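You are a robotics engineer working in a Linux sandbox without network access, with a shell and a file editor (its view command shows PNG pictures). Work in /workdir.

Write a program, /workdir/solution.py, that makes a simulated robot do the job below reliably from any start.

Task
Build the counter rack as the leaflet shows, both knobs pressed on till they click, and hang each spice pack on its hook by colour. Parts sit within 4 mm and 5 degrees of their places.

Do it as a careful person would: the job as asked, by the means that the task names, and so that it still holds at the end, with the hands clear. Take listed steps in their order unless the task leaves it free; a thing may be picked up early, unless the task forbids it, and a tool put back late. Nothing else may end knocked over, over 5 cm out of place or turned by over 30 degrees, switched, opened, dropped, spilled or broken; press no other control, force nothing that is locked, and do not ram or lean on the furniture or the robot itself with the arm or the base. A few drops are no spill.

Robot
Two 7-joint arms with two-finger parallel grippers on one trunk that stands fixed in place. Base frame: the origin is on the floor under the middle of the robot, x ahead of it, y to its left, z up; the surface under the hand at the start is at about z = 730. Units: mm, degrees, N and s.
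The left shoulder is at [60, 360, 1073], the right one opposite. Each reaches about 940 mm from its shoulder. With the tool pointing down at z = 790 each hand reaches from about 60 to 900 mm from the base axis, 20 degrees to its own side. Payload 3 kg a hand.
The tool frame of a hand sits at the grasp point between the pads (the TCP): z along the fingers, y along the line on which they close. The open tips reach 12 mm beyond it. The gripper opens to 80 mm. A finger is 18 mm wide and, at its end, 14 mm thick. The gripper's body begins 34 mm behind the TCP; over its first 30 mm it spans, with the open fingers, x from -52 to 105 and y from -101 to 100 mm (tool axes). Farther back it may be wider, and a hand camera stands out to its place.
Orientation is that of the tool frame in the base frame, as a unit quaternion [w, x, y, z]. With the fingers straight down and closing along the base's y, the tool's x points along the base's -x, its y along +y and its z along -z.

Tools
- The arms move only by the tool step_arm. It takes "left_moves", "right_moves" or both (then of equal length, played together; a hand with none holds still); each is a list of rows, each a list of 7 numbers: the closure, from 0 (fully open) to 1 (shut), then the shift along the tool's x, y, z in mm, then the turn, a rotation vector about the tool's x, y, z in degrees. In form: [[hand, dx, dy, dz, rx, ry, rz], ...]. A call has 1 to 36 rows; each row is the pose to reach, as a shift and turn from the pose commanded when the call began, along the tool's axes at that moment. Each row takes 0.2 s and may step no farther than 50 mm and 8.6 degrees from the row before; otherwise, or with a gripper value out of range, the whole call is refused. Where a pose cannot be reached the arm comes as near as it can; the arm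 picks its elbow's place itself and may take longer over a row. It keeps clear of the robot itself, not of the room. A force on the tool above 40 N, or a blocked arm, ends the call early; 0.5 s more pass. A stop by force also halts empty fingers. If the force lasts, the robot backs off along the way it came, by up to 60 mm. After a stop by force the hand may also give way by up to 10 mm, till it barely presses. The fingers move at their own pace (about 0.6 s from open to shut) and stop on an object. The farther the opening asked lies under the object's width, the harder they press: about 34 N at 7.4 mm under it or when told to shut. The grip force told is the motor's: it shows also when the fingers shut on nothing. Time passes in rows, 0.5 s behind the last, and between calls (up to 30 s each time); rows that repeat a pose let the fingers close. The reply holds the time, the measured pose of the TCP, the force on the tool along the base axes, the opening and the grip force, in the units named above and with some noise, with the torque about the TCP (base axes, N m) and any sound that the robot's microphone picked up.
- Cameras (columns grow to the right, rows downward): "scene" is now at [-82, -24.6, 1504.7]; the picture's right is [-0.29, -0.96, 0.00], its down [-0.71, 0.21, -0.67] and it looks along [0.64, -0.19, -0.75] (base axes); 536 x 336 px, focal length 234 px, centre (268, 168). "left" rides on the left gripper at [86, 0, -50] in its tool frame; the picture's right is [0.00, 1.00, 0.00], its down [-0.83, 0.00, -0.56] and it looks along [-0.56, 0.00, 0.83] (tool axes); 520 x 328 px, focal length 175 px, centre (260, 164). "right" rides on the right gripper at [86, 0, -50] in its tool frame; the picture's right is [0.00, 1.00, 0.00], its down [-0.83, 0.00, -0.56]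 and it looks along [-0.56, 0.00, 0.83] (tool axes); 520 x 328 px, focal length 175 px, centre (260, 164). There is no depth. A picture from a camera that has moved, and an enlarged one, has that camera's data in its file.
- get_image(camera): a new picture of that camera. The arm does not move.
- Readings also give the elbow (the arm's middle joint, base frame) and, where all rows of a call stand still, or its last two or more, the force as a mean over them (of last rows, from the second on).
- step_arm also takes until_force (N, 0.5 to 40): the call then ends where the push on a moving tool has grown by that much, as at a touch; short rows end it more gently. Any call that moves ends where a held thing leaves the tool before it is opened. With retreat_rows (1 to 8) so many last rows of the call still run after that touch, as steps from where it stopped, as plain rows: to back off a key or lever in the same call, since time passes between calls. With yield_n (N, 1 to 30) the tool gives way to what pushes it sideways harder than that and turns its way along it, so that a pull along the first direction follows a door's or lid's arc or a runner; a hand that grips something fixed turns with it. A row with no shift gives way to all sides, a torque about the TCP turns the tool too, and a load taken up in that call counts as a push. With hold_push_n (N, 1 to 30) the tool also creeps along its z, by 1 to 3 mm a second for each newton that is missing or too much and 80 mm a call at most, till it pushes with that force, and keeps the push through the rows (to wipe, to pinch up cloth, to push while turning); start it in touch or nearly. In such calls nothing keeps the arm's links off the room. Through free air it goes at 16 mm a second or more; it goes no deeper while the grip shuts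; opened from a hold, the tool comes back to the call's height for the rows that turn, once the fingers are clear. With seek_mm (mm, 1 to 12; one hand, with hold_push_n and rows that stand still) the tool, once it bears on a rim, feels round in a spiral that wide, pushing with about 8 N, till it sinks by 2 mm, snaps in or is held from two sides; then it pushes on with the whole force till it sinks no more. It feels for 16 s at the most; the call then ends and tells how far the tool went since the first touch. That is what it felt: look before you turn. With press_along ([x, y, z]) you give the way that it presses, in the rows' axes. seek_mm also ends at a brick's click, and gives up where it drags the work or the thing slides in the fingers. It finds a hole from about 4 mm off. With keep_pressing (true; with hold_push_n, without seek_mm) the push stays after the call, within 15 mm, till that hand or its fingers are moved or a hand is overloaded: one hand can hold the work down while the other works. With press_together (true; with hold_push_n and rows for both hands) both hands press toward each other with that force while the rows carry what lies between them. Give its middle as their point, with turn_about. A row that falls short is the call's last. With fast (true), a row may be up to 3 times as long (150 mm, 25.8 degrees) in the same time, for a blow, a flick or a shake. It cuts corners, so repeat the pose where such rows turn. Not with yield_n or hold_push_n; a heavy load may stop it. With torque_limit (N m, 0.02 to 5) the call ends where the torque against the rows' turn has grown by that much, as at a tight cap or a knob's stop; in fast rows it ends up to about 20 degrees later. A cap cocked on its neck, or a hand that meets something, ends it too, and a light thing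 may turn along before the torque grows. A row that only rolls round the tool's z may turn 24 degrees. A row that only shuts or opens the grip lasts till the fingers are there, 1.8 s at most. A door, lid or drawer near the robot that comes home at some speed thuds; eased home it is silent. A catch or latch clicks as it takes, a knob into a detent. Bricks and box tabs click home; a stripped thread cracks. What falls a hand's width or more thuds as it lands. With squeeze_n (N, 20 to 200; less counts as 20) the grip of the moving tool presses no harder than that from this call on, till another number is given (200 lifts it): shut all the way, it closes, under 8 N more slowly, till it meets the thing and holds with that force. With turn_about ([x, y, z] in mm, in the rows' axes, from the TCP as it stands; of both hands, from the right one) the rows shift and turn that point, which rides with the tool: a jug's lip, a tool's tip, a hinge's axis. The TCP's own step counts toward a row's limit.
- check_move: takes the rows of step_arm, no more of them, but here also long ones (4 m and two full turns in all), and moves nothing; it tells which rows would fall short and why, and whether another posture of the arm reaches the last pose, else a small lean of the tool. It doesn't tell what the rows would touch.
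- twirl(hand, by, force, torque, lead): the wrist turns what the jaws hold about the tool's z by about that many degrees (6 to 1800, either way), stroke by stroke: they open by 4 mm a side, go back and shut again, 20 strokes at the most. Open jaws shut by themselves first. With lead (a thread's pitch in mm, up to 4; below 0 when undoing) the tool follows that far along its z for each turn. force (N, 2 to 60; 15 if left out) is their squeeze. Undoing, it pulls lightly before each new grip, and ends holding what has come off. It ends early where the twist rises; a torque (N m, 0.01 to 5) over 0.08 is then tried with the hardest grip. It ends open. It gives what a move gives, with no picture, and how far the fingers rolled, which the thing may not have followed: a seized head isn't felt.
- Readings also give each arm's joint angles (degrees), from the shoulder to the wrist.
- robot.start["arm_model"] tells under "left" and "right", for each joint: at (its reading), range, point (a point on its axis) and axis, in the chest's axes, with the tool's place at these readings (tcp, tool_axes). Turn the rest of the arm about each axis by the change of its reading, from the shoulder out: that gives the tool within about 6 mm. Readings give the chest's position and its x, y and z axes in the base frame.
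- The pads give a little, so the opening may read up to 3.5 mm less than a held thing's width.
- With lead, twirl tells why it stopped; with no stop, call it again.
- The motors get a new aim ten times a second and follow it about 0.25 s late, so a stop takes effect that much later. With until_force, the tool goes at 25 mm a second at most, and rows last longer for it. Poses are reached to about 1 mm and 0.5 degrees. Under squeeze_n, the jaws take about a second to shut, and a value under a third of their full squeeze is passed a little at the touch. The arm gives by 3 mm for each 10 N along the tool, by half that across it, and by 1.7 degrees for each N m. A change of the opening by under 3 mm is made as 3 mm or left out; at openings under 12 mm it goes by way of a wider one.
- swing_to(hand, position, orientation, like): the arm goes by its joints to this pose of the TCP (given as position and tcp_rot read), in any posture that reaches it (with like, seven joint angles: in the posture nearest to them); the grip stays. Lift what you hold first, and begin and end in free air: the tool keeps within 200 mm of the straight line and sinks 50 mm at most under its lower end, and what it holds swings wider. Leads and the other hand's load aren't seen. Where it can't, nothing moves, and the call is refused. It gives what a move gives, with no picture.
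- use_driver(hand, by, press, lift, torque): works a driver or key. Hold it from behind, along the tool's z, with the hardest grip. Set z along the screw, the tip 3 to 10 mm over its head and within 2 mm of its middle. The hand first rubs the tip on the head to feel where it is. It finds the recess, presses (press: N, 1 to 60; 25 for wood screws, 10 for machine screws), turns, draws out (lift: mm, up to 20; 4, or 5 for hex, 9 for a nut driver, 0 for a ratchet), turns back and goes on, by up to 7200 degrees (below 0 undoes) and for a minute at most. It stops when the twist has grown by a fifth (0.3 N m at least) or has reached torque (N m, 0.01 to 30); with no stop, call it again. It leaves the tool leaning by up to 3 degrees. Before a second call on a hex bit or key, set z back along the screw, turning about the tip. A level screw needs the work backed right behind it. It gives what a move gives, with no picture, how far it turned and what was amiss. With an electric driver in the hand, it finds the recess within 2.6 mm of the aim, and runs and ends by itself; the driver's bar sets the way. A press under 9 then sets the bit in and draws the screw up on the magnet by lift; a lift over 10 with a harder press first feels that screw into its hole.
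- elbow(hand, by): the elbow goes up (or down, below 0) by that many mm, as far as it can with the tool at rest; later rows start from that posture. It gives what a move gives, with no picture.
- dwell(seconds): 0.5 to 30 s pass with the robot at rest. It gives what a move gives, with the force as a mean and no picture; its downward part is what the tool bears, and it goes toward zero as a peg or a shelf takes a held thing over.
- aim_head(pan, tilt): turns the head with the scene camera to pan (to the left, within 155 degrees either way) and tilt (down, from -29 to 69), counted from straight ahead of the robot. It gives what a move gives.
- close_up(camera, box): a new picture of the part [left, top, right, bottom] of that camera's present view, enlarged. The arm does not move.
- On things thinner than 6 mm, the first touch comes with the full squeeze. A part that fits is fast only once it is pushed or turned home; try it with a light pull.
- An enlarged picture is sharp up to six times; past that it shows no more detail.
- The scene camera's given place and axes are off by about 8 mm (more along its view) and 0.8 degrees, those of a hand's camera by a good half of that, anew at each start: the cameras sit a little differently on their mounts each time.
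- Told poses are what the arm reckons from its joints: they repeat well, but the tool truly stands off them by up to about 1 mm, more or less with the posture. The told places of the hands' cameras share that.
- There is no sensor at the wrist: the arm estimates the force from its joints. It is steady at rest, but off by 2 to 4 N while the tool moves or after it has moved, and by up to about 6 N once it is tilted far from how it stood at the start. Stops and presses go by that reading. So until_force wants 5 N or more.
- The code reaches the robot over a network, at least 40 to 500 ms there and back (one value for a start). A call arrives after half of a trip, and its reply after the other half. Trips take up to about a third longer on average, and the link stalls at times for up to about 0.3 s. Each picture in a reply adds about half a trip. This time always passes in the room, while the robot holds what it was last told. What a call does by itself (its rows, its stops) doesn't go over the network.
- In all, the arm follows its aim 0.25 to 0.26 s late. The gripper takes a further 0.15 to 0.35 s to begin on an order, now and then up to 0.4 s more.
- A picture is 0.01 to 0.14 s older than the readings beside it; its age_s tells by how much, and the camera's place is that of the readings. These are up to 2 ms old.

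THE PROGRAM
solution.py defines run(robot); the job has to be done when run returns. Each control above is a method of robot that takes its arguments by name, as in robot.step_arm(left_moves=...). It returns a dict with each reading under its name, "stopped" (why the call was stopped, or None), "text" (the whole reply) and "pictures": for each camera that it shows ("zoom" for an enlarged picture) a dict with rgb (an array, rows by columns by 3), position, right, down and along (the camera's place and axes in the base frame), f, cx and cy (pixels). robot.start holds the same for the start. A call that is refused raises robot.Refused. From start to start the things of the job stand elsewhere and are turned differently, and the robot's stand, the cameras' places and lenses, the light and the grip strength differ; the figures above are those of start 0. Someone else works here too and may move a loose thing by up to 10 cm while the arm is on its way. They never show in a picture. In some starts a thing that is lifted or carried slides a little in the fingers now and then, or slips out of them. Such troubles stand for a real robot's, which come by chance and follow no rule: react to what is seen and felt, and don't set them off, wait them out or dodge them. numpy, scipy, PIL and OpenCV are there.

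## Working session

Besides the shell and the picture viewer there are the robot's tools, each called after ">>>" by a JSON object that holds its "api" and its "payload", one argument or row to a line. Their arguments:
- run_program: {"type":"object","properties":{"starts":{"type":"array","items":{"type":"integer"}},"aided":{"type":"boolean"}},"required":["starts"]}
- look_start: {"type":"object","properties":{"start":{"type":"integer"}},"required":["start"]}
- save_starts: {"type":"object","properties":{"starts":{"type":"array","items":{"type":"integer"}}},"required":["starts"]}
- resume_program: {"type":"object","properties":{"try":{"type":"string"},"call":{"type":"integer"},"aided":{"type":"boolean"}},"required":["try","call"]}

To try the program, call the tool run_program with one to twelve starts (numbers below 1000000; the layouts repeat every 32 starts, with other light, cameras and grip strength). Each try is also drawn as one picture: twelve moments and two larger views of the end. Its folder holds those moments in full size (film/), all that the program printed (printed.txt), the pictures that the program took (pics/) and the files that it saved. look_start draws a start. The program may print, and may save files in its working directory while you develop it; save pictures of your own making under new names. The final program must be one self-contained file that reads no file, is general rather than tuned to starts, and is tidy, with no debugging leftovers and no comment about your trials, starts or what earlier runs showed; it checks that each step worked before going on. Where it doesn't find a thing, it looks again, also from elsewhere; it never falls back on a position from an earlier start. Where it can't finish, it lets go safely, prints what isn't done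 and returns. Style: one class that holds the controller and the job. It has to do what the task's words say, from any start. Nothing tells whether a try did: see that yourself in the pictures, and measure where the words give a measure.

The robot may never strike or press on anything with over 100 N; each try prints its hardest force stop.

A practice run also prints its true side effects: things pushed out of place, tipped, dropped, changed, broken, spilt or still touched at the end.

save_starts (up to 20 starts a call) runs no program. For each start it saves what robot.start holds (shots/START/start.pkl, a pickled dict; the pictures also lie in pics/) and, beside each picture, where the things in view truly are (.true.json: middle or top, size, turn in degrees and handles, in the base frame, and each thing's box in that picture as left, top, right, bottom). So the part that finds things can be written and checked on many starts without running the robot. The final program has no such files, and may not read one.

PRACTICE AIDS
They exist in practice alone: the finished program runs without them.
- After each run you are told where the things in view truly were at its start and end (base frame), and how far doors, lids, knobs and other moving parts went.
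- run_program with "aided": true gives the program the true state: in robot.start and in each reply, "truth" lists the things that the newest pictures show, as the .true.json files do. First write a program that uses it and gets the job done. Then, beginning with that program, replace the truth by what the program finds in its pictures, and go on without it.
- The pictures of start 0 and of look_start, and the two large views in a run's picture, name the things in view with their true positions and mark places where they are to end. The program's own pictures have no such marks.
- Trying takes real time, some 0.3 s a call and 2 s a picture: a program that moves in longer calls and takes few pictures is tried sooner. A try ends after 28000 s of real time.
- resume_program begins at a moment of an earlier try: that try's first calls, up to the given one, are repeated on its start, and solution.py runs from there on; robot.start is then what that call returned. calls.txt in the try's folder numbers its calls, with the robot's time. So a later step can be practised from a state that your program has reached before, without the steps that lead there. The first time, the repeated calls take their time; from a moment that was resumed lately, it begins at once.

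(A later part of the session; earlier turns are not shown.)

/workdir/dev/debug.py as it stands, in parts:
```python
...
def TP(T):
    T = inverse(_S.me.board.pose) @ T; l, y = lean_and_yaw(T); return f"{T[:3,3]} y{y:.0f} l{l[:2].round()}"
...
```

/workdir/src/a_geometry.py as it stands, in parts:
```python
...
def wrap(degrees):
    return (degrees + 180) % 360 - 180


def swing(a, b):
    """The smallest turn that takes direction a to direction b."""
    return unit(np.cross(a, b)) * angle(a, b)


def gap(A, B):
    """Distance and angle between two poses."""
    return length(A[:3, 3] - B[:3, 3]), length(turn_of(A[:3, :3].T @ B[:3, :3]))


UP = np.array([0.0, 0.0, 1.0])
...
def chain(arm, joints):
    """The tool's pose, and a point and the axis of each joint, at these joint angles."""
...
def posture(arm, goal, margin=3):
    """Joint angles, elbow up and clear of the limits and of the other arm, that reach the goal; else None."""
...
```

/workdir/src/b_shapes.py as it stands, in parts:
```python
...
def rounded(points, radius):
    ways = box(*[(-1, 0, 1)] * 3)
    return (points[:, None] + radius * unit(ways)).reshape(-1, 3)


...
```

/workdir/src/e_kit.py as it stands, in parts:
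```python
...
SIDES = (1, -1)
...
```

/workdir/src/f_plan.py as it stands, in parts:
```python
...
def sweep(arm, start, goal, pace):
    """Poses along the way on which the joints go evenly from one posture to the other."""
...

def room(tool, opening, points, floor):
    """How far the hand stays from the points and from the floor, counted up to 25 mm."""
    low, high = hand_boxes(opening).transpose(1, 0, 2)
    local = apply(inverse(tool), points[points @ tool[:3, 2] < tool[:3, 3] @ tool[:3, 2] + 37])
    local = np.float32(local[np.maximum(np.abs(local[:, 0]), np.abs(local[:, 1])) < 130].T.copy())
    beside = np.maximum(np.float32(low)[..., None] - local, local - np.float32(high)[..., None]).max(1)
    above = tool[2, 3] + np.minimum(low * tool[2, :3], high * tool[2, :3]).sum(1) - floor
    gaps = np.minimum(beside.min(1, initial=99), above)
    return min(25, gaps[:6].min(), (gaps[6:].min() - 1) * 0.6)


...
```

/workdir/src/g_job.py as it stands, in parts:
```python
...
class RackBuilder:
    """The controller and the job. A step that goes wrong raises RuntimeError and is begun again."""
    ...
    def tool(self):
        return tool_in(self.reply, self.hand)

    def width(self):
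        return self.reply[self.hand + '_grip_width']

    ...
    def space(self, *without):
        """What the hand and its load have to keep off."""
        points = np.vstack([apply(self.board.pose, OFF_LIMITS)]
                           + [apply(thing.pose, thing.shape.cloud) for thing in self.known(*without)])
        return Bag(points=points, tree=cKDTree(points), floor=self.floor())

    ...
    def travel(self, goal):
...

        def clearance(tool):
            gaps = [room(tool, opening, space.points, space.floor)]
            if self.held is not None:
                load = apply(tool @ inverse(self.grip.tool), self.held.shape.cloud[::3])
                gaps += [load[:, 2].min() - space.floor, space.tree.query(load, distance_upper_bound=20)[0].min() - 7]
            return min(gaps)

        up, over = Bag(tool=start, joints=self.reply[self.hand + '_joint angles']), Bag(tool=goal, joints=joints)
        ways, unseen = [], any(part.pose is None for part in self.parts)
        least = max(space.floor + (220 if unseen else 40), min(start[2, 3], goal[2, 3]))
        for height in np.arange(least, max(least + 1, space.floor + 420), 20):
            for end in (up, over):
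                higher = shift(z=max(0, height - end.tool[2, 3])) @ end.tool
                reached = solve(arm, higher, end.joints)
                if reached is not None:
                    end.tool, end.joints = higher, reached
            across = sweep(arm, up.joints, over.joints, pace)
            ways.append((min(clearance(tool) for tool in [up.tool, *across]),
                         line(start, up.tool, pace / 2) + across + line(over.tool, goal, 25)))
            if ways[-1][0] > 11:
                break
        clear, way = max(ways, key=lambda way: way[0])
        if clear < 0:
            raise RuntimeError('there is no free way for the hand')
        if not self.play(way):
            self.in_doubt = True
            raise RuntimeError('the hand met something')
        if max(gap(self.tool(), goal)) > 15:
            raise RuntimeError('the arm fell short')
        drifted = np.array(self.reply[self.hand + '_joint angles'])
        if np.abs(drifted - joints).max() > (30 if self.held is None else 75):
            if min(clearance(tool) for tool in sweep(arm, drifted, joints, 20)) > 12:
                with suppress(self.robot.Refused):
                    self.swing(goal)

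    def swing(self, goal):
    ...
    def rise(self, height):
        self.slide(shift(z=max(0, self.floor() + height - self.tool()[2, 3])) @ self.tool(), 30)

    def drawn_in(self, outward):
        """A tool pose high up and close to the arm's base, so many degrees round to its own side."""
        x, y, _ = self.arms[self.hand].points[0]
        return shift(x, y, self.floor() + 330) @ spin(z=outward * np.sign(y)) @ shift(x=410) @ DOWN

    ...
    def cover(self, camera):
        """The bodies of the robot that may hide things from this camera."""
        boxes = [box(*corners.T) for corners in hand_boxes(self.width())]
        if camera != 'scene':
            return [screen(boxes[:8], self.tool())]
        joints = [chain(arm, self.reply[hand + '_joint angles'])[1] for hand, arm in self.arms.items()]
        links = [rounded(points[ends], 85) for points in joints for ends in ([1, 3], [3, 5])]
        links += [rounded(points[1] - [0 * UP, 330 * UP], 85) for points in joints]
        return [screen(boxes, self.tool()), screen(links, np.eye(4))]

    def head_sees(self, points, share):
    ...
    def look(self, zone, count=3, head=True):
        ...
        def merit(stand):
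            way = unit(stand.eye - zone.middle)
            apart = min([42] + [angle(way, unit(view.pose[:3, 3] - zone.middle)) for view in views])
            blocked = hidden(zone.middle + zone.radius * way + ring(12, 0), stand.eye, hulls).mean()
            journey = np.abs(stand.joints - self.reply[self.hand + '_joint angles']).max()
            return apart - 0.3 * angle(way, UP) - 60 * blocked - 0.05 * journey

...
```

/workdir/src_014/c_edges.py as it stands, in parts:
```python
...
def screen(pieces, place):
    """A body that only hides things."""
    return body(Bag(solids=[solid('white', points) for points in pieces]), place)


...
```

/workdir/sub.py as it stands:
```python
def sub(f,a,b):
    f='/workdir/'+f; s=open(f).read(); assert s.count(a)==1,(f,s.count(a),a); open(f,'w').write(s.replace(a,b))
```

```bash
cd /workdir && cat dev/debug.py dev/off.py mk.sh; cat dev/t19.py dev/t21.py; ls dev
```

```text
# ================================================================ practice only
import pickle, time, traceback, functools, os
from PIL import Image
np.set_printoptions(precision=1, suppress=True, linewidth=200)
_LOG = open('log.txt', 'w'); _T0 = time.time(); _S = Bag(me=None, n=0, calls=0, events=[], views=None)
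NAMES = {id(k): n for k, n in zip([FOOT, POST, RAIL, KNOB, HOOK, SIGN, *PACKS], ['foot', 'post', 'rail', 'knob', 'hook', 'sign', 'pepper', 'turmeric', 'chilli', 'cinnamon'])}
SHAPES = {id(k.shape): NAMES[id(k)] for k in [FOOT, POST, RAIL, KNOB, HOOK, SIGN, *PACKS]}; SHAPES[id(BOARD)] = 'board'
def L(*a): print(f'{time.time()-_T0:4.0f} c{_S.calls}', *a, file=_LOG, flush=True)
def P(T):
    if T is None: return 'None'
    T = inverse(_S.me.board.pose) @ T
    return f"{T[:3,3]}{Rotation.from_matrix(T[:3,:3]).as_euler('ZYX', degrees=True)}".replace('  ', ' ')
def TP(T):
    T = inverse(_S.me.board.pose) @ T; l, y = lean_and_yaw(T); return f"{T[:3,3]} y{y:.0f} l{l[:2].round()}"
def six(T): return np.r_[T[:3, 3], turn_of(T)]
def sheet(name, views, things, others):
    _S.n += 1; ims = []
    for v in views:
        im = np.uint8(255 * (v.image.clip(0, 255) / 255) ** .7)
        for k, t in enumerate(things):
            for p in outline(t, v, hulls_of([*others, *things]), 3).pixels:
                x, y = np.round(p).astype(int); im[y, x] = [(0, 255, 255), (255, 0, 255), (0, 255, 0), (0, 0, 255)][k % 4]
        ims.append(im[4:332, 8:528] if len(v.cover) > 1 else im[::-1, ::-1])
    Image.fromarray(np.hstack(ims)).save(f'd{_S.n:03}_{name}.jpg', quality=92, subsampling=0); return f'd{_S.n:03}'
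def dump(name, views, bodies, **more):
    pickle.dump(dict(views=[dict(png=cv2.imencode('.png', v.rgb)[1], **{k: x for k, x in vars(v).items() if k not in ('image', 'edges', 'paints', 'rgb', 'cover')}, cover=[([s.corners for s in c.shape.solids], c.pose) for c in v.cover]) for v in views],
                     bodies=[(SHAPES[id(b.shape)], b.pose) for b in bodies], tints=_S.me.tints, **more), open(f'{name}.pkl', 'wb'))
def wrapm(name):
    def deco(f):
        old = getattr(RackBuilder, name); setattr(RackBuilder, name, lambda self, *a, **k: f(old, self, *a, **k))
    return deco
def wrapf(name):
    def deco(f):
        old = globals()[name]; globals()[name] = lambda *a, **k: f(old, *a, **k)
    return deco
@wrapf('view_of')
def _(old, pic, *a):
    v = old(pic, *a); v.rgb = np.asarray(pic['rgb']); return v
@wrapm('shoot')
def _(old, s, cam, *a, **k):
    _S.calls += 1; v = old(s, cam, *a, **k); v.camera = cam; return v
@wrapm('order')
def _(old, s, control, **k):
    _S.calls += 1
    try: old(s, control, **k)
    finally:
        r = s.reply; heard = r['text'].partition('heard')[2].split('\n')[0]
        if r['stopped'] or heard : L('   ', control, k.get('by', ''), (r['stopped'] or '')[:70], heard, r[s.hand + '_wrist_force'], TP(s.tool()))
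@wrapf('fit')
def _(old, views, things, freedoms, others=(), *a, **k):
    q = old(views, things, freedoms, others, *a, **k); _S.fit = (views, things, others); return q
@wrapm('look')
def _(old, s, zone, *a, **k):
    _S.views = old(s, zone, *a, **k); zone.views = _S.views; return _S.views
@wrapm('calibrate')
def _(old, s, cam, views, *f):
    b = s.mounts[cam]
    try: old(s, cam, views, *f)
    finally: L('calibrate', cam, len(views), six(inverse(b) @ s.mounts[cam]), six(s.foot.pose), np.multiply(100, s.tints.get(cam, 0)))
@wrapm('find_foot')
def _(old, s):
    old(s); L('foot', six(s.foot.pose))
@wrapf('search')
def _(old, kind, views, known, zone, dice, hints=()):
    f = old(kind, views, known, zone, dice, hints); _S.found = f
    if f.score > .2: L('  search', NAMES[id(kind)], f'{f.score:.2f}', P(f.pose))
    return f
@wrapm('survey')
def _(old, s, zones, *a):
    K = [body(b.shape, b.pose) for b in s.known()]; old(s, zones, *a)
    for zone in zones: V = vars(zone).pop('views'); n = sheet('survey', V, s.known()[1:], [s.board]); dump(n, V, K, zone=zone)
    L('survey', n, apply(inverse(s.board.pose), zone.middle), 'missing', [NAMES[id(p.kind)] for p in s.parts if p.pose is None])
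@wrapm('locate')
def _(old, s, part, h):
    zone = s.zone(apply(h, part.shape.middle), part.shape.radius + 25); _S.found = None; keep = _S.views
    try: return old(s, part, h)
    finally:
        if _S.found:
            n = sheet('locate', _S.views, [_S.found] if _S.found.score > -1 else [], s.known(part)); dump(n, _S.views, s.known(part), zone=zone, kind=NAMES[id(part.kind)], hint=h); L('locate', n, NAMES[id(part.kind)])
        _S.views = keep
@wrapm('lose')
def _(old, s, part):
    L('  lose', NAMES[id(part.kind)], P(part.pose)); old(s, part)
@wrapf('refit')
def _(old, *a):
    r = old(*a); _S.fits.append((r, _S.fit)); return r
@wrapm('measure')
def _(old, s, part, place=None, views=None):
    b = part.pose; _S.fits = []; q, base = old(s, part, place, views); _S.fit = [f for r, f in _S.fits if r.pose is part.pose][0]; n = sheet('measure', *_S.fit); bases = [x.part for x in place.bases] if place else []
    dump(n, _S.fit[0], [body(part.shape, b), *bases, *_S.fit[2]], nb=len(bases), tool=s.tool(), held=part is s.held, result=part.pose)
    F = s.tool() if part is s.held else pose(middle_of(part)); M = pose(apply(bases[0].pose, place.seat)) if place else None
    L('  measure', n, f'{q:.2f}', [round(100 * r.share) for r, f in _S.fits][1:], len(_S.fit[0]), 'hand' if part is s.held else 'free', six(inverse(F) @ part.pose @ inverse(b) @ F), 'base', six(inverse(M) @ base @ inverse(bases[0].pose) @ M) if place else '')
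    return q, base
@wrapm('offset')
def _(old, s, place, *a):
    o = old(s, place, *a); p = place.part; m = pose(p.shape.middle); L('  offset', place.name, f'{o:.2f}', six(inverse(nearest(p.kind, s.seat(place), p.pose) @ m) @ p.pose @ m)); return o
@wrapm('plan')
def _(old, s, part, seat=None):
    t = time.process_time(); p = old(s, part, seat)
    L('plan', 'lay' if seat is None else 'seat', f'{p.cost:.0f} {time.process_time()-t:.1f}s', *((p.hand, 'w', p.grip.width, TP(p.take.tool), p.take.opening, f'{p.take.cost:.0f}', '->', TP(p.give.tool), p.give.opening, f'{p.give.cost:.0f}') if p.cost < np.inf else ())); return p
@wrapm('fingers')
def _(old, s, w):
    old(s, w)
    if w == 0: L('  grip', s.reply[s.hand + '_grip_width'], s.reply[s.hand + '_wrist_force'], np.round(s.reply[s.hand + '_joint angles']))
@wrapm('press')
def _(old, s, kind, home, feel):
    a = s.tool()[:3, 3] - home[:3, 3]; r = old(s, kind, home, feel); L('  press', r, feel, 'from', a, 'to', s.tool()[:3, 3] - home[:3, 3], s.reply[s.hand + '_wrist_force'])
    if not r: _S.events.append('miss ' + NAMES[id(kind)])
    return r
@wrapm('thread')
def _(old, s, way):
    r = old(s, way); L('  thread', r, s.tool()[:3, 3] - way[-1][:3, 3], s.reply[s.hand + '_wrist_force']); return r
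@wrapm('lay_down')
def _(old, s, give):
    _S.events.append('laid ' + NAMES[id(s.held.kind)] + ' ' + s.hand[0]); old(s, give)
@wrapm('travel')
def _(old, s, goal):
    old(s, goal); j = np.array(s.reply[s.hand + '_joint angles']); m = posture(s.arms[s.hand], goal); g = gap(s.tool(), goal)
    if np.abs(j - m).max() > 35 or max(g) > 4: L('    travel', TP(goal), np.round(g, 1), j.round(), m.round(), s.reply['text'][:200].replace('\n', '|') if max(g) > 4 else '')
    if max(g) > 4: _S.events.append('short')
def _step(old, s):
    name = s.open_places()[0].name if old.__name__ == 'fill_place' else old.__name__
    L('=====', name)
    pickle.dump(dict(flags=(s.sign_ready, s.in_doubt), mounts=s.mounts, tints=s.tints, hand=s.hand, opening=s.opening, foot=s.foot.pose, board=s.board.pose, arms=s.arms, lenses={k: {**p, 'rgb': np.asarray(p['rgb']).shape} for k, p in s.robot.start['pictures'].items()},
                     parts=[(p.pose, p.last, p.tries) for p in s.parts], places=[[k for k, p in enumerate(s.parts) if p is pl.part] for pl in s.places]), open(f'state_{_S.calls}.pkl', 'wb'))
    if len(_S.events) > MAXEV: raise KeyError('too many events')
    try: old(s)
    except Exception as e:
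        L('TROUBLE', repr(e)); _S.events.append(f'{name}: {e}'[:60].replace('the ', '')); raise
for _n in ('fill_place', 'review', 'draw_out_sign', 'draw_out_knob', 'straighten'): wrapm(_n)(_step)
MAXEV = 12
@wrapm('feel_foot')
def _(old, s):
    h = old(s); L('feel', h); return h
RESUME = None
def run(robot):
    if RESUME:
        st = pickle.load(open(RESUME, 'rb')); r = dict(robot.dwell(seconds=0.5)); _S.calls = 1
        r['pictures'] = {k: {**p, 'rgb': np.zeros(p['rgb'], np.uint8)} for k, p in st['lenses'].items()}
        robot.start = r; globals()['arm_from'] = lambda start, hand: st['arms'][hand]
    _S.me = s = RackBuilder(robot)
    if RESUME:
        s.mounts, s.tints, s.hand, s.opening, s.foot.pose, s.board.pose = (st[k] for k in ('mounts', 'tints', 'hand', 'opening', 'foot', 'board'))
        s.sign_ready, s.in_doubt = st['flags']
        for p, x in zip(s.parts, st['parts']): p.pose, p.last, p.tries = x
        for pl, k in zip(s.places, st['places']): pl.part = s.parts[k[0]] if k else None
    try: s.build()
    except Exception: print(traceback.format_exc()[-900:])
    print(f'{time.time()-_T0:.0f}s cpu {time.process_time():.0f}', '; '.join(_S.events))
import glob,pickle,time,sys,os
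os.environ.setdefault('OPENBLAS_NUM_THREADS','1')
for _f in sorted(glob.glob('/workdir/src/*.py')): exec(compile(open(_f).read(),_f,'exec'))
np.set_printoptions(precision=2,suppress=True,linewidth=170)
MOUNT0=pose([86,0,-50],np.array([[0,-.8285,-.56],[1,0,0],[0,-.56,.8285]]))
from functools import lru_cache
@lru_cache(None)
def hs(w): return Bag(solids=[solid('x',box(*b.T)) for b in hand_boxes(w)[:8]])
def mk(d,mount=MOUNT0):
    v=view_of(d['pic'],d['tool']@mount,[body(hs(round(d['w'])),d['tool'])]); v.tag=d['tag']; v.tool=d['tool']; v.d=d; return v
def draw(view,things,others=(),gam=0.7):
    im=np.uint8(255*(view.image.clip(0,255)/255)**gam)
    for k,t in enumerate(things):
        o=outline(t,view,hulls_of([*others,*things]),2)
        for p in o.pixels: x,y=np.round(p).astype(int); im[y,x]=[(0,255,255),(255,0,255),(0,255,0),(0,0,255)][k%4]
    return im
def mont(ims,path='/tmp/a.png',cols=3,rot=True,sc=1):
    from PIL import Image
    ims=[i[::-1,::-1] if rot else i for i in ims]
    h=max(i.shape[0] for i in ims);w=max(i.shape[1] for i in ims)
    M=np.zeros((h*((len(ims)+cols-1)//cols),w*cols,3),np.uint8)
    for k,i in enumerate(ims): M[k//cols*h:k//cols*h+i.shape[0],k%cols*w:k%cols*w+i.shape[1]]=i if i.ndim==3 else i[...,None]
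    if sc!=1: M=cv2.resize(M,None,fx=sc,fy=sc,interpolation=cv2.INTER_AREA if sc<1 else cv2.INTER_CUBIC)
    Image.fromarray(M).save(path)
def load(s):
    D=pickle.load(open(f'/workdir/data/c{s}.pkl','rb')); O=D[0]['O']
    V=[mk(d) for d in D if d['tag']=='cal']; foot=body(FOOT,pose(O+[2,-2,1]))
    m=freedom(V,(4,0.6))
    fit(V,[foot],[m,freedom([foot],(20,20,20,.1,.1,3))],reaches=(14,12,8,5,4,3,2,2))
    return D,O,foot,MOUNT0@m.moved,V
STARTS=(3,5,6,7,8,12,15)
KINDS=dict(zip(['foot','post','rail','knob','hook','sign','pepper','turmeric','chilli','cinnamon'],[FOOT,POST,RAIL,KNOB,HOOK,SIGN,*PACKS]))
MODELS={k:v.shape for k,v in KINDS.items()}; MODELS['board']=BOARD
def replay(path):
    D=Bag(**pickle.load(open(path,'rb'))); V=[]
    for d in D.views:
        rgb=cv2.imdecode(d['png'],1)
        v=view_of(dict(rgb=rgb,f=d['f'],cx=d['centre'][0]+.5,cy=d['centre'][1]+.5),d['pose'],[screen(c,p) for c,p in d['cover']],d['doubt'])
        v.camera=d['camera']; v.rgb=rgb; v.paints=paints_in(v,D.tints[v.camera]); V.append(v)
    D.views=V; names=[n for n,p in D.bodies]; D.bodies=[body(MODELS[n],p) for n,p in D.bodies]
    for n,b in zip(names,D.bodies): b.name=n; b.kind=KINDS.get(n)
    D.board=[b for b in D.bodies if b.name=='board'][0]
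    if hasattr(D,'zone'): D.zone.behind=inverse(D.board.pose@shift(x=150))[0]
    return D
def P(D,T):
    T=inverse(D.board.pose)@T
    return f"{T[:3,3].round(1)}{Rotation.from_matrix(T[:3,:3]).as_euler('ZYX',degrees=True).round(1)}"
def six(T): return np.r_[T[:3,3],turn_of(T)]
def show(D,things,others=None):
    return [draw(v,things,D.bodies if others is None else others)[::(1 if v.camera=='scene' else -1),::(1 if v.camera=='scene' else -1)] for v in D.views]
def restore(path):
    st=pickle.load(open(path,'rb')); s=RackBuilder.__new__(RackBuilder)
    s.dice=np.random.default_rng(1); s.arms=st['arms']; s.held=s.grip=None; s.main='right'
    s.foot=body(FOOT.shape,st['foot']); s.board=body(BOARD,st['board']); s.places=leaflet(s.foot)
    s.parts=[Bag(kind=p.kind,shape=p.kind.shape) for p in s.places]
    s.mounts,s.tints,s.hand,s.opening=(st[k] for k in ('mounts','tints','hand','opening'))
    for p,x in zip(s.parts,st['parts']): p.pose,p.last,p.tries=x
    for pl,k in zip(s.places,st['places']): pl.part=s.parts[k[0]] if k else None
    return s
def TP(s,T):
    T=inverse(s.board.pose)@T; l,y=lean_and_yaw(T); return f"{T[:3,3].round(1)} y{y:.0f} l{l[:2].round()}"
def PL(s,p): return f'{p.cost:.0f} '+(f'{p.hand} w{p.grip.width} {TP(s,p.take.tool)} {p.take.opening} {p.take.cost:.0f} -> {TP(s,p.give.tool)} {p.give.opening} {p.give.cost:.0f}' if p.cost<np.inf else '')
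#!/bin/sh
# mk.sh [debug|final] [extra files]
cd /workdir; m=$1; shift
cat src/*.py > solution.py
[ "$m" = debug ] && cat dev/debug.py "$@" >> solution.py
python -m py_compile solution.py && wc -l solution.py
from off import *
for f in sys.argv[1:]:
    s=restore(f'../runs/{f}.pkl')
    for p in s.cramped_knobs():
        t=time.time(); print(f,P(s,p.pose),PL(s,s.plan(p)),round(time.time()-t,1))
from off import *
import types
ims=[]
for n in (0,3,7,9,12,15):
    st=pickle.load(open(f'../shots/{n}/start.pkl','rb'))
    s=RackBuilder(Bag(start=st)); p=st['pictures']['scene']; v=view_of(p,camera_in(p),[],(1,1))
    im=np.array(p['rgb']); m=np.zeros(im.shape[:2],bool)
    for t in s.cover('scene'): m|=shadow(v,t.shape.solids,t.pose)
    m=cv2.erode(np.uint8(m),np.ones((5,5)))>0
    im[m,2]=im[m,2]//2; ims.append(im)
mont(ims,rot=False)
Rm.npy
base.py
collect.py
debug.py
dims.py
dims2.py
dims3.py
dims4.py
dims5.py
geo.py
mount.npy
off.py
short.py
t1.py
t10.py
t11.py
t12.py
t13.py
t14.py
t15.py
t16.py
t17.py
t18.py
t19.py
t2.py
t20.py
t21.py
t3.py
t4.py
t5.py
t6.py
t7.py
t8.py
t9.py
v1.py
v2.py
x_lean.py
x_reach.py
x_up.py
```

```bash
cd /workdir && python - <<'E'
from sub import sub
sub('src/g_job.py', """        joints = [chain(arm, self.reply[hand + '_joint angles'])[1] for hand, arm in self.arms.items()]
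        links = [rounded(points[ends], 85) for points in joints for ends in ([1, 3], [3, 5])]
        links += [rounded(points[1] - [0 * UP, 330 * UP], 85) for points in joints]
        return [screen(boxes, self.tool()), screen(links, np.eye(4))]
""", """        links = [link for hand, arm in self.arms.items() for link in links_of(arm, self.reply[hand + '_joint angles'])]
        return [screen(boxes, self.tool()), screen(links, np.eye(4))]
""")
sub('src/f_plan.py', """def room(tool, opening""", '''def links_of(arm, joints):
    """Convex pieces round an arm: its column, shoulder, upper arm, elbow and forearm."""
    _, (_, shoulder, _, elbow, _, wrist, _), axes = chain(arm, joints)
    return [rounded(np.array(ends), radius) for ends, radius in (
        ([shoulder - 330 * UP, shoulder], 85), (shoulder + 75 * np.outer(SIDES, axes[1]), 70), ([shoulder, elbow], 85),
        (elbow + 50 * np.outer(SIDES, axes[3]), 70), ([elbow, wrist], 85))]


def room(tool, opening''')
E
cd dev && python t21.py
```

```text
(no output)
```

View /tmp/a.png

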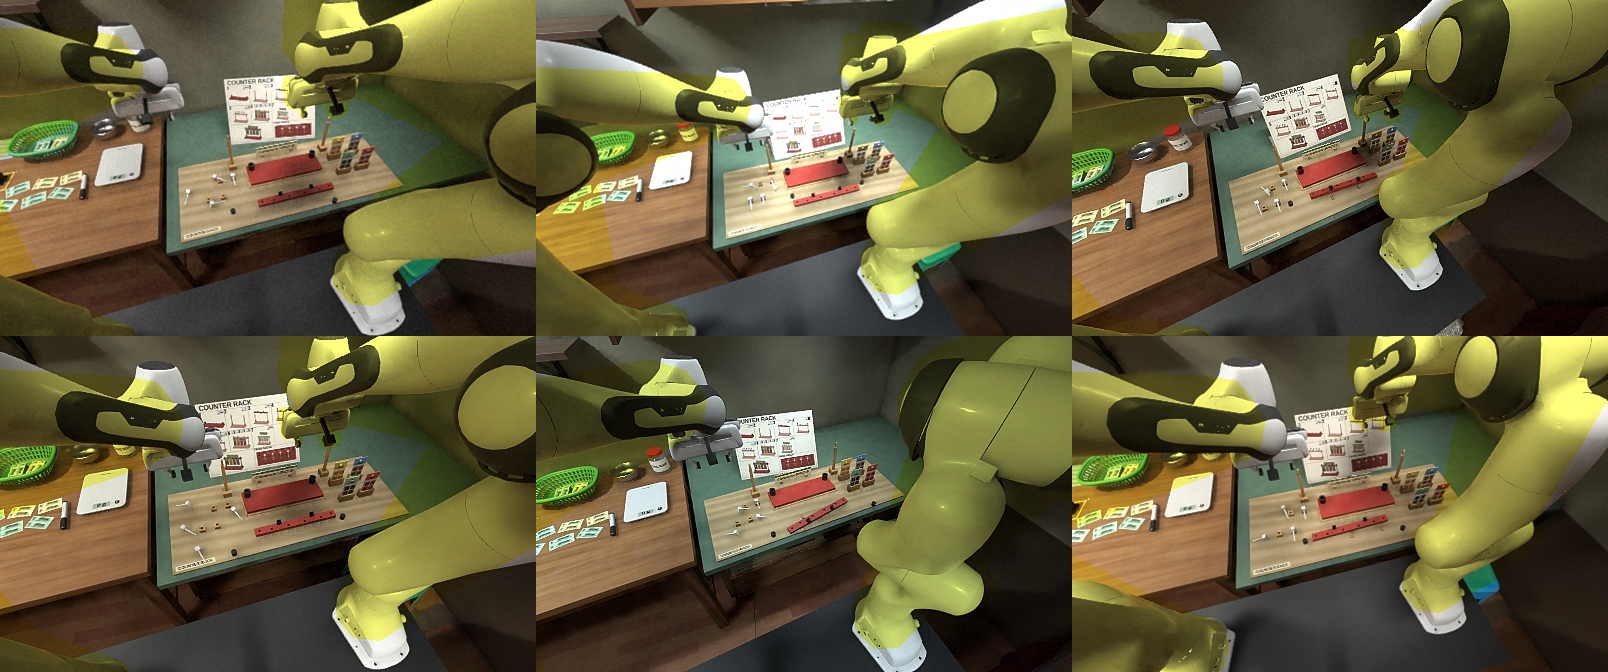

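```bash
cd /workdir && grep -B2 "no longer where" runs/02[0-4]_start*/log.txt runs/01[5-9]_start*/log.txt | grep measure | cut -c1-170; echo; grep -B4 -A3 "no free way" runs/024_start15/log.txt | cut -c1-200 | head -40; grep -B4 -A3 "no free way" runs/024_start43/log.txt | cut -c1-200 | head -30
```

```text
runs/024_start16/log.txt- 811 c253   measure d043 0.47 [] 2 free [ 0.6 -0.2  0.  -0.4  1.8  2.1] base 
runs/024_start16/log.txt- 884 c284   measure d049 0.45 [] 2 free [ 0.1 -0.3 -0.  -0.6 -2.1  0.8] base 
runs/024_start16/log.txt- 959 c316   measure d055 0.46 [] 2 free [ 0.4 -0.2  0.  -0.7 -2.6  0.3] base 
runs/024_start16/log.txt-1040 c347   measure d061 0.48 [] 2 free [ 0.7 -0.5  0.  -1.1 -2.2  0.3] base 
runs/024_start16/log.txt-1119 c377   measure d067 0.45 [] 2 free [-0.2  0.3 -0.  -0.7  0.4 -0.8] base 
runs/024_start16/log.txt-1592 c597   measure d109 0.46 [] 2 free [-0.1 -0.5 -0.  -1.4 -1.8 -0.1] base 
runs/024_start16/log.txt-1676 c629   measure d115 0.48 [] 2 free [ 0.1  0.7 -0.1 -0.9 -1.6 -1.1] base 

 320 c70   measure d007 0.96 [] 2 free [ 0.3 -0.5  0.  -0.2  0.1 -1.7] base 
 326 c73   grip 19.4 [-1.1, 1.3, 0.1] [-111.  -24.  132.  167.   22.   29.  -36.]
 378 c77     travel [-172.5  362.6   41.9] y45 l[-20.  20.] [1.  0.3] [-71. -57. 127. 102.  50.  80. -12.] [ 64.  38.   0. 106.  10.  63.  12.] 
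 389 c80 ===== left post
 391 c81 TROUBLE RuntimeError('there is no free way for the hand')
 394 c82 ===== left post
 394 c82 TROUBLE RuntimeError('there is no free way for the hand')
 396 c83 ===== left post
 397 c83 TROUBLE RuntimeError('there is no free way for the hand')
 399 c84 ===== left post
 401 c85 TROUBLE RuntimeError('there is no free way for the hand')
 403 c86 ===== left post
 403 c86 TROUBLE RuntimeError('there is no free way for the hand')
 405 c87 ===== left post
 407 c88 TROUBLE RuntimeError('there is no free way for the hand')
 410 c89 ===== left post
 411 c89 TROUBLE RuntimeError('there is no free way for the hand')
 413 c90 ===== left post
 415 c91 TROUBLE RuntimeError('there is no free way for the hand')
 418 c92 ===== left post
 418 c92 TROUBLE RuntimeError('there is no free way for the hand')
 421 c93 ===== left post
 421 c93 TROUBLE RuntimeError('there is no free way for the hand')
 424 c94 ===== left post
 425 c94 TROUBLE RuntimeError('there is no free way for the hand')
 427 c95 ===== left post
 427 c95 TROUBLE RuntimeError('there is no free way for the hand')
 616 c175 ===== right knob
 630 c180   search knob 0.93 [-109.1 -159.7  -0.2][107.6 -0.2  0.1]
 630 c180 locate d027 knob
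 635 c180 plan seat 82 4.2s right w 20 [-110.8 -158.7   17.1] y149 l[ -8. -13.] 38 46 -> [  26.9 -138.3  198.1] y106 l[-14.  -4.] 30 31
 635 c180 TROUBLE RuntimeError('there is no free way for the hand')
 642 c181 ===== right knob
 654 c186   search knob 0.92 [-108.9 -160.2  -1.3][108.4 -0.1 -0.2]
 654 c186 locate d028 knob
--
1386 c469   measure d080 0.87 [] 4 free [-3.8  0.6  0.1  0.2  0.5 -0.1] base [-4.   0.5  0.5  0.  -0.1  0. ]
1386 c469   offset sign 1.17 [-2.5  0.5 -0.8  0.1 -5.8 -0.1]
1386 c469 TROUBLE RuntimeError('the sign does not sit right')
1388 c470 ===== review
1388 c470 TROUBLE RuntimeError('there is no free way for the hand')
1390 c471 ===== review
1390 c471 TROUBLE RuntimeError('there is no free way for the hand')
1392 c472 ===== review
1392 c472 TROUBLE RuntimeError('there is no free way for the hand')
1393 c473 ===== review
1393 c473 TROUBLE RuntimeError('there is no free way for the hand')
1395 c474 ===== review
1395 c474 TROUBLE RuntimeError('there is no free way for the hand')
1397 c475 ===== review
1397 c475 TROUBLE RuntimeError('there is no free way for the hand')
1398 c476 ===== review
1398 c476 TROUBLE RuntimeError('there is no free way for the hand')
1400 c477 ===== review
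1400 c477 TROUBLE RuntimeError('there is no free way for the hand')
1401 c478 ===== review
1401 c478 TROUBLE RuntimeError('there is no free way for the hand')
```

```bash
cd /workdir && grep -h "    travel" runs/02[24]_start*/log.txt | cut -c1-160 | head -60; sed -n 1,200p runs/024_start15/log.txt | grep -n "plan\|grip" | head; grep -A12 "offset sign 1.17" runs/024_start43/log.txt | head -3; grep -B14 "offset sign 1.17" runs/024_start43/log.txt | cut -c1-200; tail -25 runs/024_start43/calls.txt | cut -c1-200 | head -14
```

```text
 539 c162     travel [-174.4  361.1   59.8] y-90 l[-8.  0.] [2.5 0.4] [  4.  13.  29. 159.   3.   5. -61.] [ 36.  12.   5. 157.  41.   8. -89.] 
 609 c181     travel [ 27.5  -2.1 232.7] y-90 l[15.  0.] [1.7 0.3] [ 53.   5. -42. 130.  25.  46.  83.] [ 10.   4.   1. 131.  21.  45.  86.] 
  61 c22     travel [-0. -0. 42.] y-0 l[-0. -0.] [3.5 0.3] [-22.  20.  33. 151. -39.  16.  47.] [ 19.  16.  -0. 153.  -0.  11.  19.] 
 115 c42     travel [ 46.1 180.  294.2] y129 l[-6. -5.] [0.6 0.2] [ -3.  -0.  41. 125.  -9.  56. -86.] [ 38.  -0.  -0. 125. -10.  56. -85.] 
 786 c215     travel [-484.1  100.4  331.3] y-12 l[ -4. -20.] [377.7  50.1] [ 77.  30. -11.  83.  12.  68.  95.] [108.  -7.  -1. 127. -22.  64. 106.] time_s: 41
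 793 c218     travel [-181.3 -142.    42.4] y-174 l[  2. -15.] [261.1 155.5] [ 77.  30. -11.  82.  12.  68.  95.] [ 78.  60.  -1.  68. -17.  51. -86.] time_s: 4
 896 c241     travel [-182.4 -143.1   43.2] y-170 l[  2. -15.] [116.4  12.6] [ 40.  64.  49.  70. -62.  71. -62.] [ 78.  61.  -1.  67. -17.  53. -82.] time_s: 4
 916 c251     travel [-158.7  930.   330. ] y55 l[-0. -0.] [1061.3  169.9] [ 54.  83.  35.  22. -51.  83. -66.] [-56. -24.  -0. 143.   0.  60.  -1.] time_s: 496
 936 c257     travel [-42.4 -68.  294.2] y-152 l[ 4. -7.] [187.5  77.3] [  -5.  -42.  -15.  163.  -18.   52. -138.] [   9.  -38.    0.  162.    4.   49. -201.] 
 359 c100     travel [  72.  -215.   210.5] y-3 l[-0. -0.] [1.4 0.2] [ 15.  27. -35. 106.  19.  54. -26.] [-17.  23.  -0. 106.   0.  51. -14.] 
 804 c261     travel [ 23.4  32.3 239.7] y90 l[0. 0.] [1.7 0.4] [ 53.  13. -49. 121.  13.  51. -93.] [  6.   9.   0. 121.   0.  50. -84.] 
 950 c322     travel [ 23.7 -95.7 239.5] y90 l[0. 0.] [1.9 0.8] [  43.   14.  -51.  121.   13.   51. -106.] [ -7.   9.   0. 121.   0.  50. -97.] 
 836 c268     travel [ 22.1 -32.5 239.8] y-90 l[0. 0.] [2.7 0.3] [ 68.  21. -67. 121.  25.  53.  77.] [  5.   8.  -0. 122.   0.  50.  95.] 
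 299 c69     travel [ 72.9 214.5 211. ] y-70 l[-0. -0.] [0.6 0.2] [ 57.  33. -41. 100.  25.  57.  77.] [ 22.  26.  -0. 101.  -0.  53.  92.] 
 317 c68     travel [-158.5 -130.    40.4] y35 l[-17.  25.] [2.8 0.4] [-99. -18. 117. 167.  12.  34. -32.] [  6.   7.  -0. 166. -25.  36.  -5.] 
 378 c77     travel [-172.5  362.6   41.9] y45 l[-20.  20.] [1.  0.3] [-71. -57. 127. 102.  50.  80. -12.] [ 64.  38.   0. 106.  10.  63.  12.] 
  48 c19     travel [-117.3 -480.2  301.7] y70 l[13. -5.] [0.4 0.3] [ -16.    0.  -40.  121.   12.   67. -132.] [ -56.    0.    0.  121.   12.   67. -132.] 
 447 c114     travel [-152.5    9.6   49.6] y90 l[-15.   0.] [1.7 0.3] [-33.  10.  45. 164. -60.  25. -19.] [ 16.   6.  -0. 165. -49.  19. -27.] 
 742 c225     travel [  87.3 -322.6  291.7] y157 l[-3. -7.] [4.1 0.3] [ -13.    4.  -13.  123.    2.   46. -183.] [ -25.    4.    0.  122.    0.   46. -182.] ti
1117 c375     travel [-183.  -203.3   42.7] y-4 l[ 1. 15.] [3.6 0.4] [-62.   8.  33. 165. -28.  24.   2.] [-26.   7.  -0. 166. -15.  21.  -8.] 
 846 c276     travel [ 23.6 -31.9 240.2] y-90 l[ 0. -0.] [2.1 0.3] [ 61.  18. -63. 121.  20.  52.  76.] [ -0.   8.   0. 122.  -0.  50.  90.] 
 670 c188     travel [-117.  -155.7   42.5] y150 l[ -7. -13.] [1.2 0.4] [  40.   24.  -49.  162.  -46.  -17. -108.] [  21.   19.  -17.  165.   11.  -16. -156.] 
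 685 c193     travel [  26.4 -138.1  232.1] y106 l[-14.  -4.] [1.3 0.6] [ 53.   1. -51. 135. -21.  42. -89.] [  3.   1.  -1. 134. -22.  43. -88.] 
39: 226 c51 plan seat 200 3.3s right w 2 [107.9  86.   48.2] y90 l[0. 1.] 20 65 -> [107.9 -73.   48.2] y90 l[0. 1.] 12 110
41: 242 c57   grip 2.0 [-0.6, 0.9, 1.0] [ 31.  28.  -6. 128.   8.  25. -72.]
45: 300 c67 plan lay 155 12.2s right w 20 [-170.3 -138.2   15.6] y35 l[-17.  25.] 38 112 -> [-172.5  362.6   16.9] y45 l[-20.  20.] 30 37
48: 326 c73   grip 19.4 [-1.1, 1.3, 0.1] [-111.  -24.  132.  167.   22.   29.  -36.]
1386 c469   offset sign 1.17 [-2.5  0.5 -0.8  0.1 -5.8 -0.1]
1386 c469 TROUBLE RuntimeError('the sign does not sit right')
1388 c470 ===== review
1291 c437   measure d074 0.75 [] 2 free [-1.5  0.3 -2.9  0.4 -0.7  0.2] base [-5.2  1.8 -2.4 -0.8 -1.9 -1.7]
1291 c437   offset blue pack 0.18 [ 0.2  0.3 -1.   0.5 -0.7 -0.1]
1291 c437 ===== sign
1303 c442   search sign 0.76 [ 106.6 -157.4  -0.8][0.2 0.4 0.3]
1303 c442 locate d075 sign
1303 c442 plan seat 81 0.5s right w 2 [ 107.1 -192.6   53. ] y90 l[0. 0.] 20 39 -> [ 36.7 -35.1 233.6] y90 l[ 0. -0.] 12 6
1312 c445   measure d076 0.90 [] 2 free [ 0.1 -0.1  0.  -0.3 -0.1  0. ] base 
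1318 c447   grip 1.9 [-0.6, 0.4, 0.2] [-16.  35.  10. 115. -11.  32. -89.]
1330 c450   measure d077 0.89 [89, 88, 64] 2 hand [ 1.2 -0.2 -0.4  0.3  0.4  0. ] base [-4.2 -0.2  0.3  0.  -0.   0.1]
1340 c455   measure d078 0.85 [85, 85, 62] 2 hand [-1.   0.  -0.1 -0.3 -0.  -0.1] base [-3.9 -0.1  0.6  0.  -0.1 -0.1]
1359 c458   press True 10.0 from [ 1.8 -0.  24.5] to [ 1.4  0.4 -0.5] [-0.5, 1.2, 11.7]
1369 c462   measure d079 0.87 [] 2 free [-2.4  0.5 -0.6  0.1 -5.9 -0.2] base [-4.2  0.3  0.  -0.  -0.2 -0. ]
1369 c462   offset sign 1.27 [-2.6  0.4 -0.4 -0.1 -6.4 -0. ]
1386 c469   measure d080 0.87 [] 4 free [-3.8  0.6  0.1  0.2  0.5 -0.1] base [-4.   0.5  0.5  0.  -0.1  0. ]
1386 c469   offset sign 1.17 [-2.5  0.5 -0.8  0.1 -5.8 -0.1]
457 715.3 s step_arm
458 717.0 s step_arm
459 719.1 s step_arm
460 720.4 s step_arm
461 720.6 s close_up
462 721.0 s close_up
463 723.3 s step_arm
464 723.6 s close_up
465 724.0 s close_up
466 727.1 s step_arm
467 727.3 s close_up
468 732.0 s step_arm
469 732.2 s close_up
470 734.2 s step_arm
```

```bash
cd /workdir && ls runs/024_start15/state_* | head -4; sed -n 76,82p runs/024_start15/calls.txt; cat dev/x_up.py | head -30; python - <<'E'
from sub import sub
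sub('src/g_job.py', """            across = sweep(arm, up.joints, over.joints, pace)
""", """            across = sweep(arm, unwound(arm, up.joints), over.joints, pace)
""")
sub('src/g_job.py', """        if clear < 0:
            raise""", """        if clear < min(0, room(start, opening, space.points, space.floor) - 3):
            raise""")
sub('src/g_job.py', """        if max(gap(self.tool(), goal)) > 15:
            raise RuntimeError('the arm fell short')
        drifted = np.array(self.reply[self.hand + '_joint angles'])
        if np.abs(drifted - joints).max() > (30 if self.held is None else 75):
            if min(clearance(tool) for tool in sweep(arm, drifted, joints, 20)) > 12:
                with suppress(self.robot.Refused):
                    self.swing(goal)
""", """        if np.abs(self.joints() - joints).max() > (30 if self.held is None else 75):
            if min(clearance(tool) for tool in sweep(arm, self.joints(), joints, 20)) > 12:
                with suppress(self.robot.Refused):
                    self.swing(goal)
        if max(gap(self.tool(), goal)) > 15:
            raise RuntimeError('the arm fell short')
""")
sub('src/g_job.py', """Bag(tool=start, joints=self.reply[self.hand + '_joint angles'])""", "Bag(tool=start, joints=self.joints())")
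sub('src/g_job.py', """np.abs(stand.joints - self.reply[self.hand + '_joint angles'])""", "np.abs(stand.joints - self.joints())")
sub('src/g_job.py', """    def width(self):""", """    def joints(self):
        return np.array(self.reply[self.hand + '_joint angles'])

    def width(self):""")
open('src/a_geometry.py','a').write('''def unwound(arm, joints):
    """The usual posture for the tool pose that these joint angles give; the arm drifts off it as it works."""
    usual = posture(arm, chain(arm, joints)[0], margin=-17)
    return joints if usual is None else np.r_[usual[:6], joints[6] + wrap(usual[6] - joints[6])]


''')
E
cat > /tmp/x.py <<'E'
RESUME='/workdir/runs/024_start15/state_80.pkl'
def _build(s):
    s.main='right'
    def show(t): print(t, TP(s.tool()), s.joints().round(), s.reply['text'][-150:].replace('\n','|') if s.reply['stopped'] else '', s.reply['time_s'])
    show('start'); s.rise(310); show('risen')
    for name, goal in (('here', s.tool()), ('in-40', s.drawn_in(-40)), ('in0', s.drawn_in(0))):
        try: s.swing(goal); show(name)
        except s.robot.Refused as e: print(name, e)
RackBuilder.build=_build
E
./mk.sh debug /tmp/x.py
```

```text
runs/024_start15/state_29.pkl
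runs/024_start15/state_61.pkl
runs/024_start15/state_80.pkl
runs/024_start15/state_82.pkl
76 177.9 s step_arm
77 180.4 s step_arm
78 182.9 s step_arm
79 184.2 s step_arm
80 185.5 s step_arm
81 185.8 s close_up
82 187.5 s step_arm
def run(robot):
    _S.me = s = RackBuilder(robot)
    if robot.start['time_s']>1:
        r=robot.step_arm(right_moves=[[0,0,0,-3*k,0,0,0] for k in range(1,36)]); print(r['text'][:900])
    r=robot.aim_head(pan=-20,tilt=5); Image.fromarray(np.asarray(robot.get_image(camera='scene')['pictures']['scene']['rgb'])).save('up.png')
1926 solution.py
```

>>> {"api": "resume_program", "payload": {
  "try": "024_start15",
  "call": 80
}}

```text
start 15: the program ran to its end; ended at 198 s after 5 calls; force stops 0; side effects: none; picture: runs/025_start15/film.png
truly, at the start (base frame, mm): rack post middle [520.0, -15.0, 833.0], turned -90.0 degrees; rack post middle [520.0, -445.0, 833.0], turned -90.0 degrees; hook rail middle [329.0, -171.0, 757.0], turned -88.0 degrees; display hook middle [431.0, -5.0, 756.0], turned -90.0 degrees; pepper pack middle [360.0, -470.0, 802.0], turned -90.0 degrees; display hook middle [346.0, 50.0, 756.0], turned -90.0 degrees; turmeric pack middle [450.0, -470.0, 802.0], turned -90.0 degrees; display hook middle [467.0, 71.0, 745.0], turned -75.0 degrees; chilli pack middle [360.0, -558.0, 802.0], turned -90.0 degrees; display hook middle [366.0, 177.0, 745.0], turned 173.0 degrees; cinnamon pack middle [450.0, -558.0, 802.0], turned -90.0 degrees; card sign middle [555.0, -230.0, 767.0], turned -90.0 degrees; post knob middle [313.0, 13.0, 750.0], turned 42.0 degrees; counter rack leaflet middle [711.0, -257.0, 863.0], turned -89.0 degrees; rack foot middle [447.0, -230.0, 763.0], turned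 -90.0 degrees; counter rack work board middle [405.0, -230.0, 753.0], turned -90.0 degrees
truly, at the end (base frame, mm): rack post middle [520.0, -15.0, 833.0], turned -90.0 degrees; rack post middle [520.0, -445.0, 833.0], turned -90.0 degrees; hook rail middle [329.0, -171.0, 757.0], turned -88.0 degrees; display hook middle [431.0, -5.0, 756.0], turned -90.0 degrees; pepper pack middle [360.0, -470.0, 802.0], turned -90.0 degrees; display hook middle [346.0, 50.0, 756.0], turned -90.0 degrees; turmeric pack middle [450.0, -470.0, 802.0], turned -90.0 degrees; display hook middle [467.0, 71.0, 745.0], turned -75.0 degrees; chilli pack middle [360.0, -558.0, 802.0], turned -90.0 degrees; display hook middle [366.0, 177.0, 745.0], turned 173.0 degrees; cinnamon pack middle [450.0, -558.0, 802.0], turned -90.0 degrees; card sign middle [554.0, -389.0, 767.0], turned -90.0 degrees; post knob middle [313.0, 13.0, 750.0], turned 42.0 degrees; post knob middle [273.0, 129.0, 750.0], turned -80.0 degrees; rack foot middle [447.0, -230.0, 763.0], turned -90.0 degrees; counter rack work board middle [405.0, -230.0, 753.0], turned -90.0 degrees
truly, parts that move: kitchen scale tare button slides from 0 (shut) to 2 (open) mm: -0 at the start, -0 to -0 on the way, -0 at the end
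start [-163.   371.6   41.7] y45 l[-20.  19.] [-72. -58. 127. 100.  50.  80. -12.]  186.7
risen [-163.1  371.8  310.4] y45 l[-20.  19.] [-63. -38. 110.  93.  34. 103.  -4.]  189.3
here [-163.9  372.   310. ] y45 l[-20.  20.] [61. 18.  2. 95.  8. 93. 17.]  193.7
in-40 [-73.9 133.  330. ] y40 l[-0. -0.] [ 39. -24.   1. 144.   0.  60.  -0.]  196.1
in0 [  22.3 -130.4  329.6] y0 l[-0. -0.] [  0. -24.  -0. 144.  -0.  60.  -0.]  198.1
299s cpu 2
```

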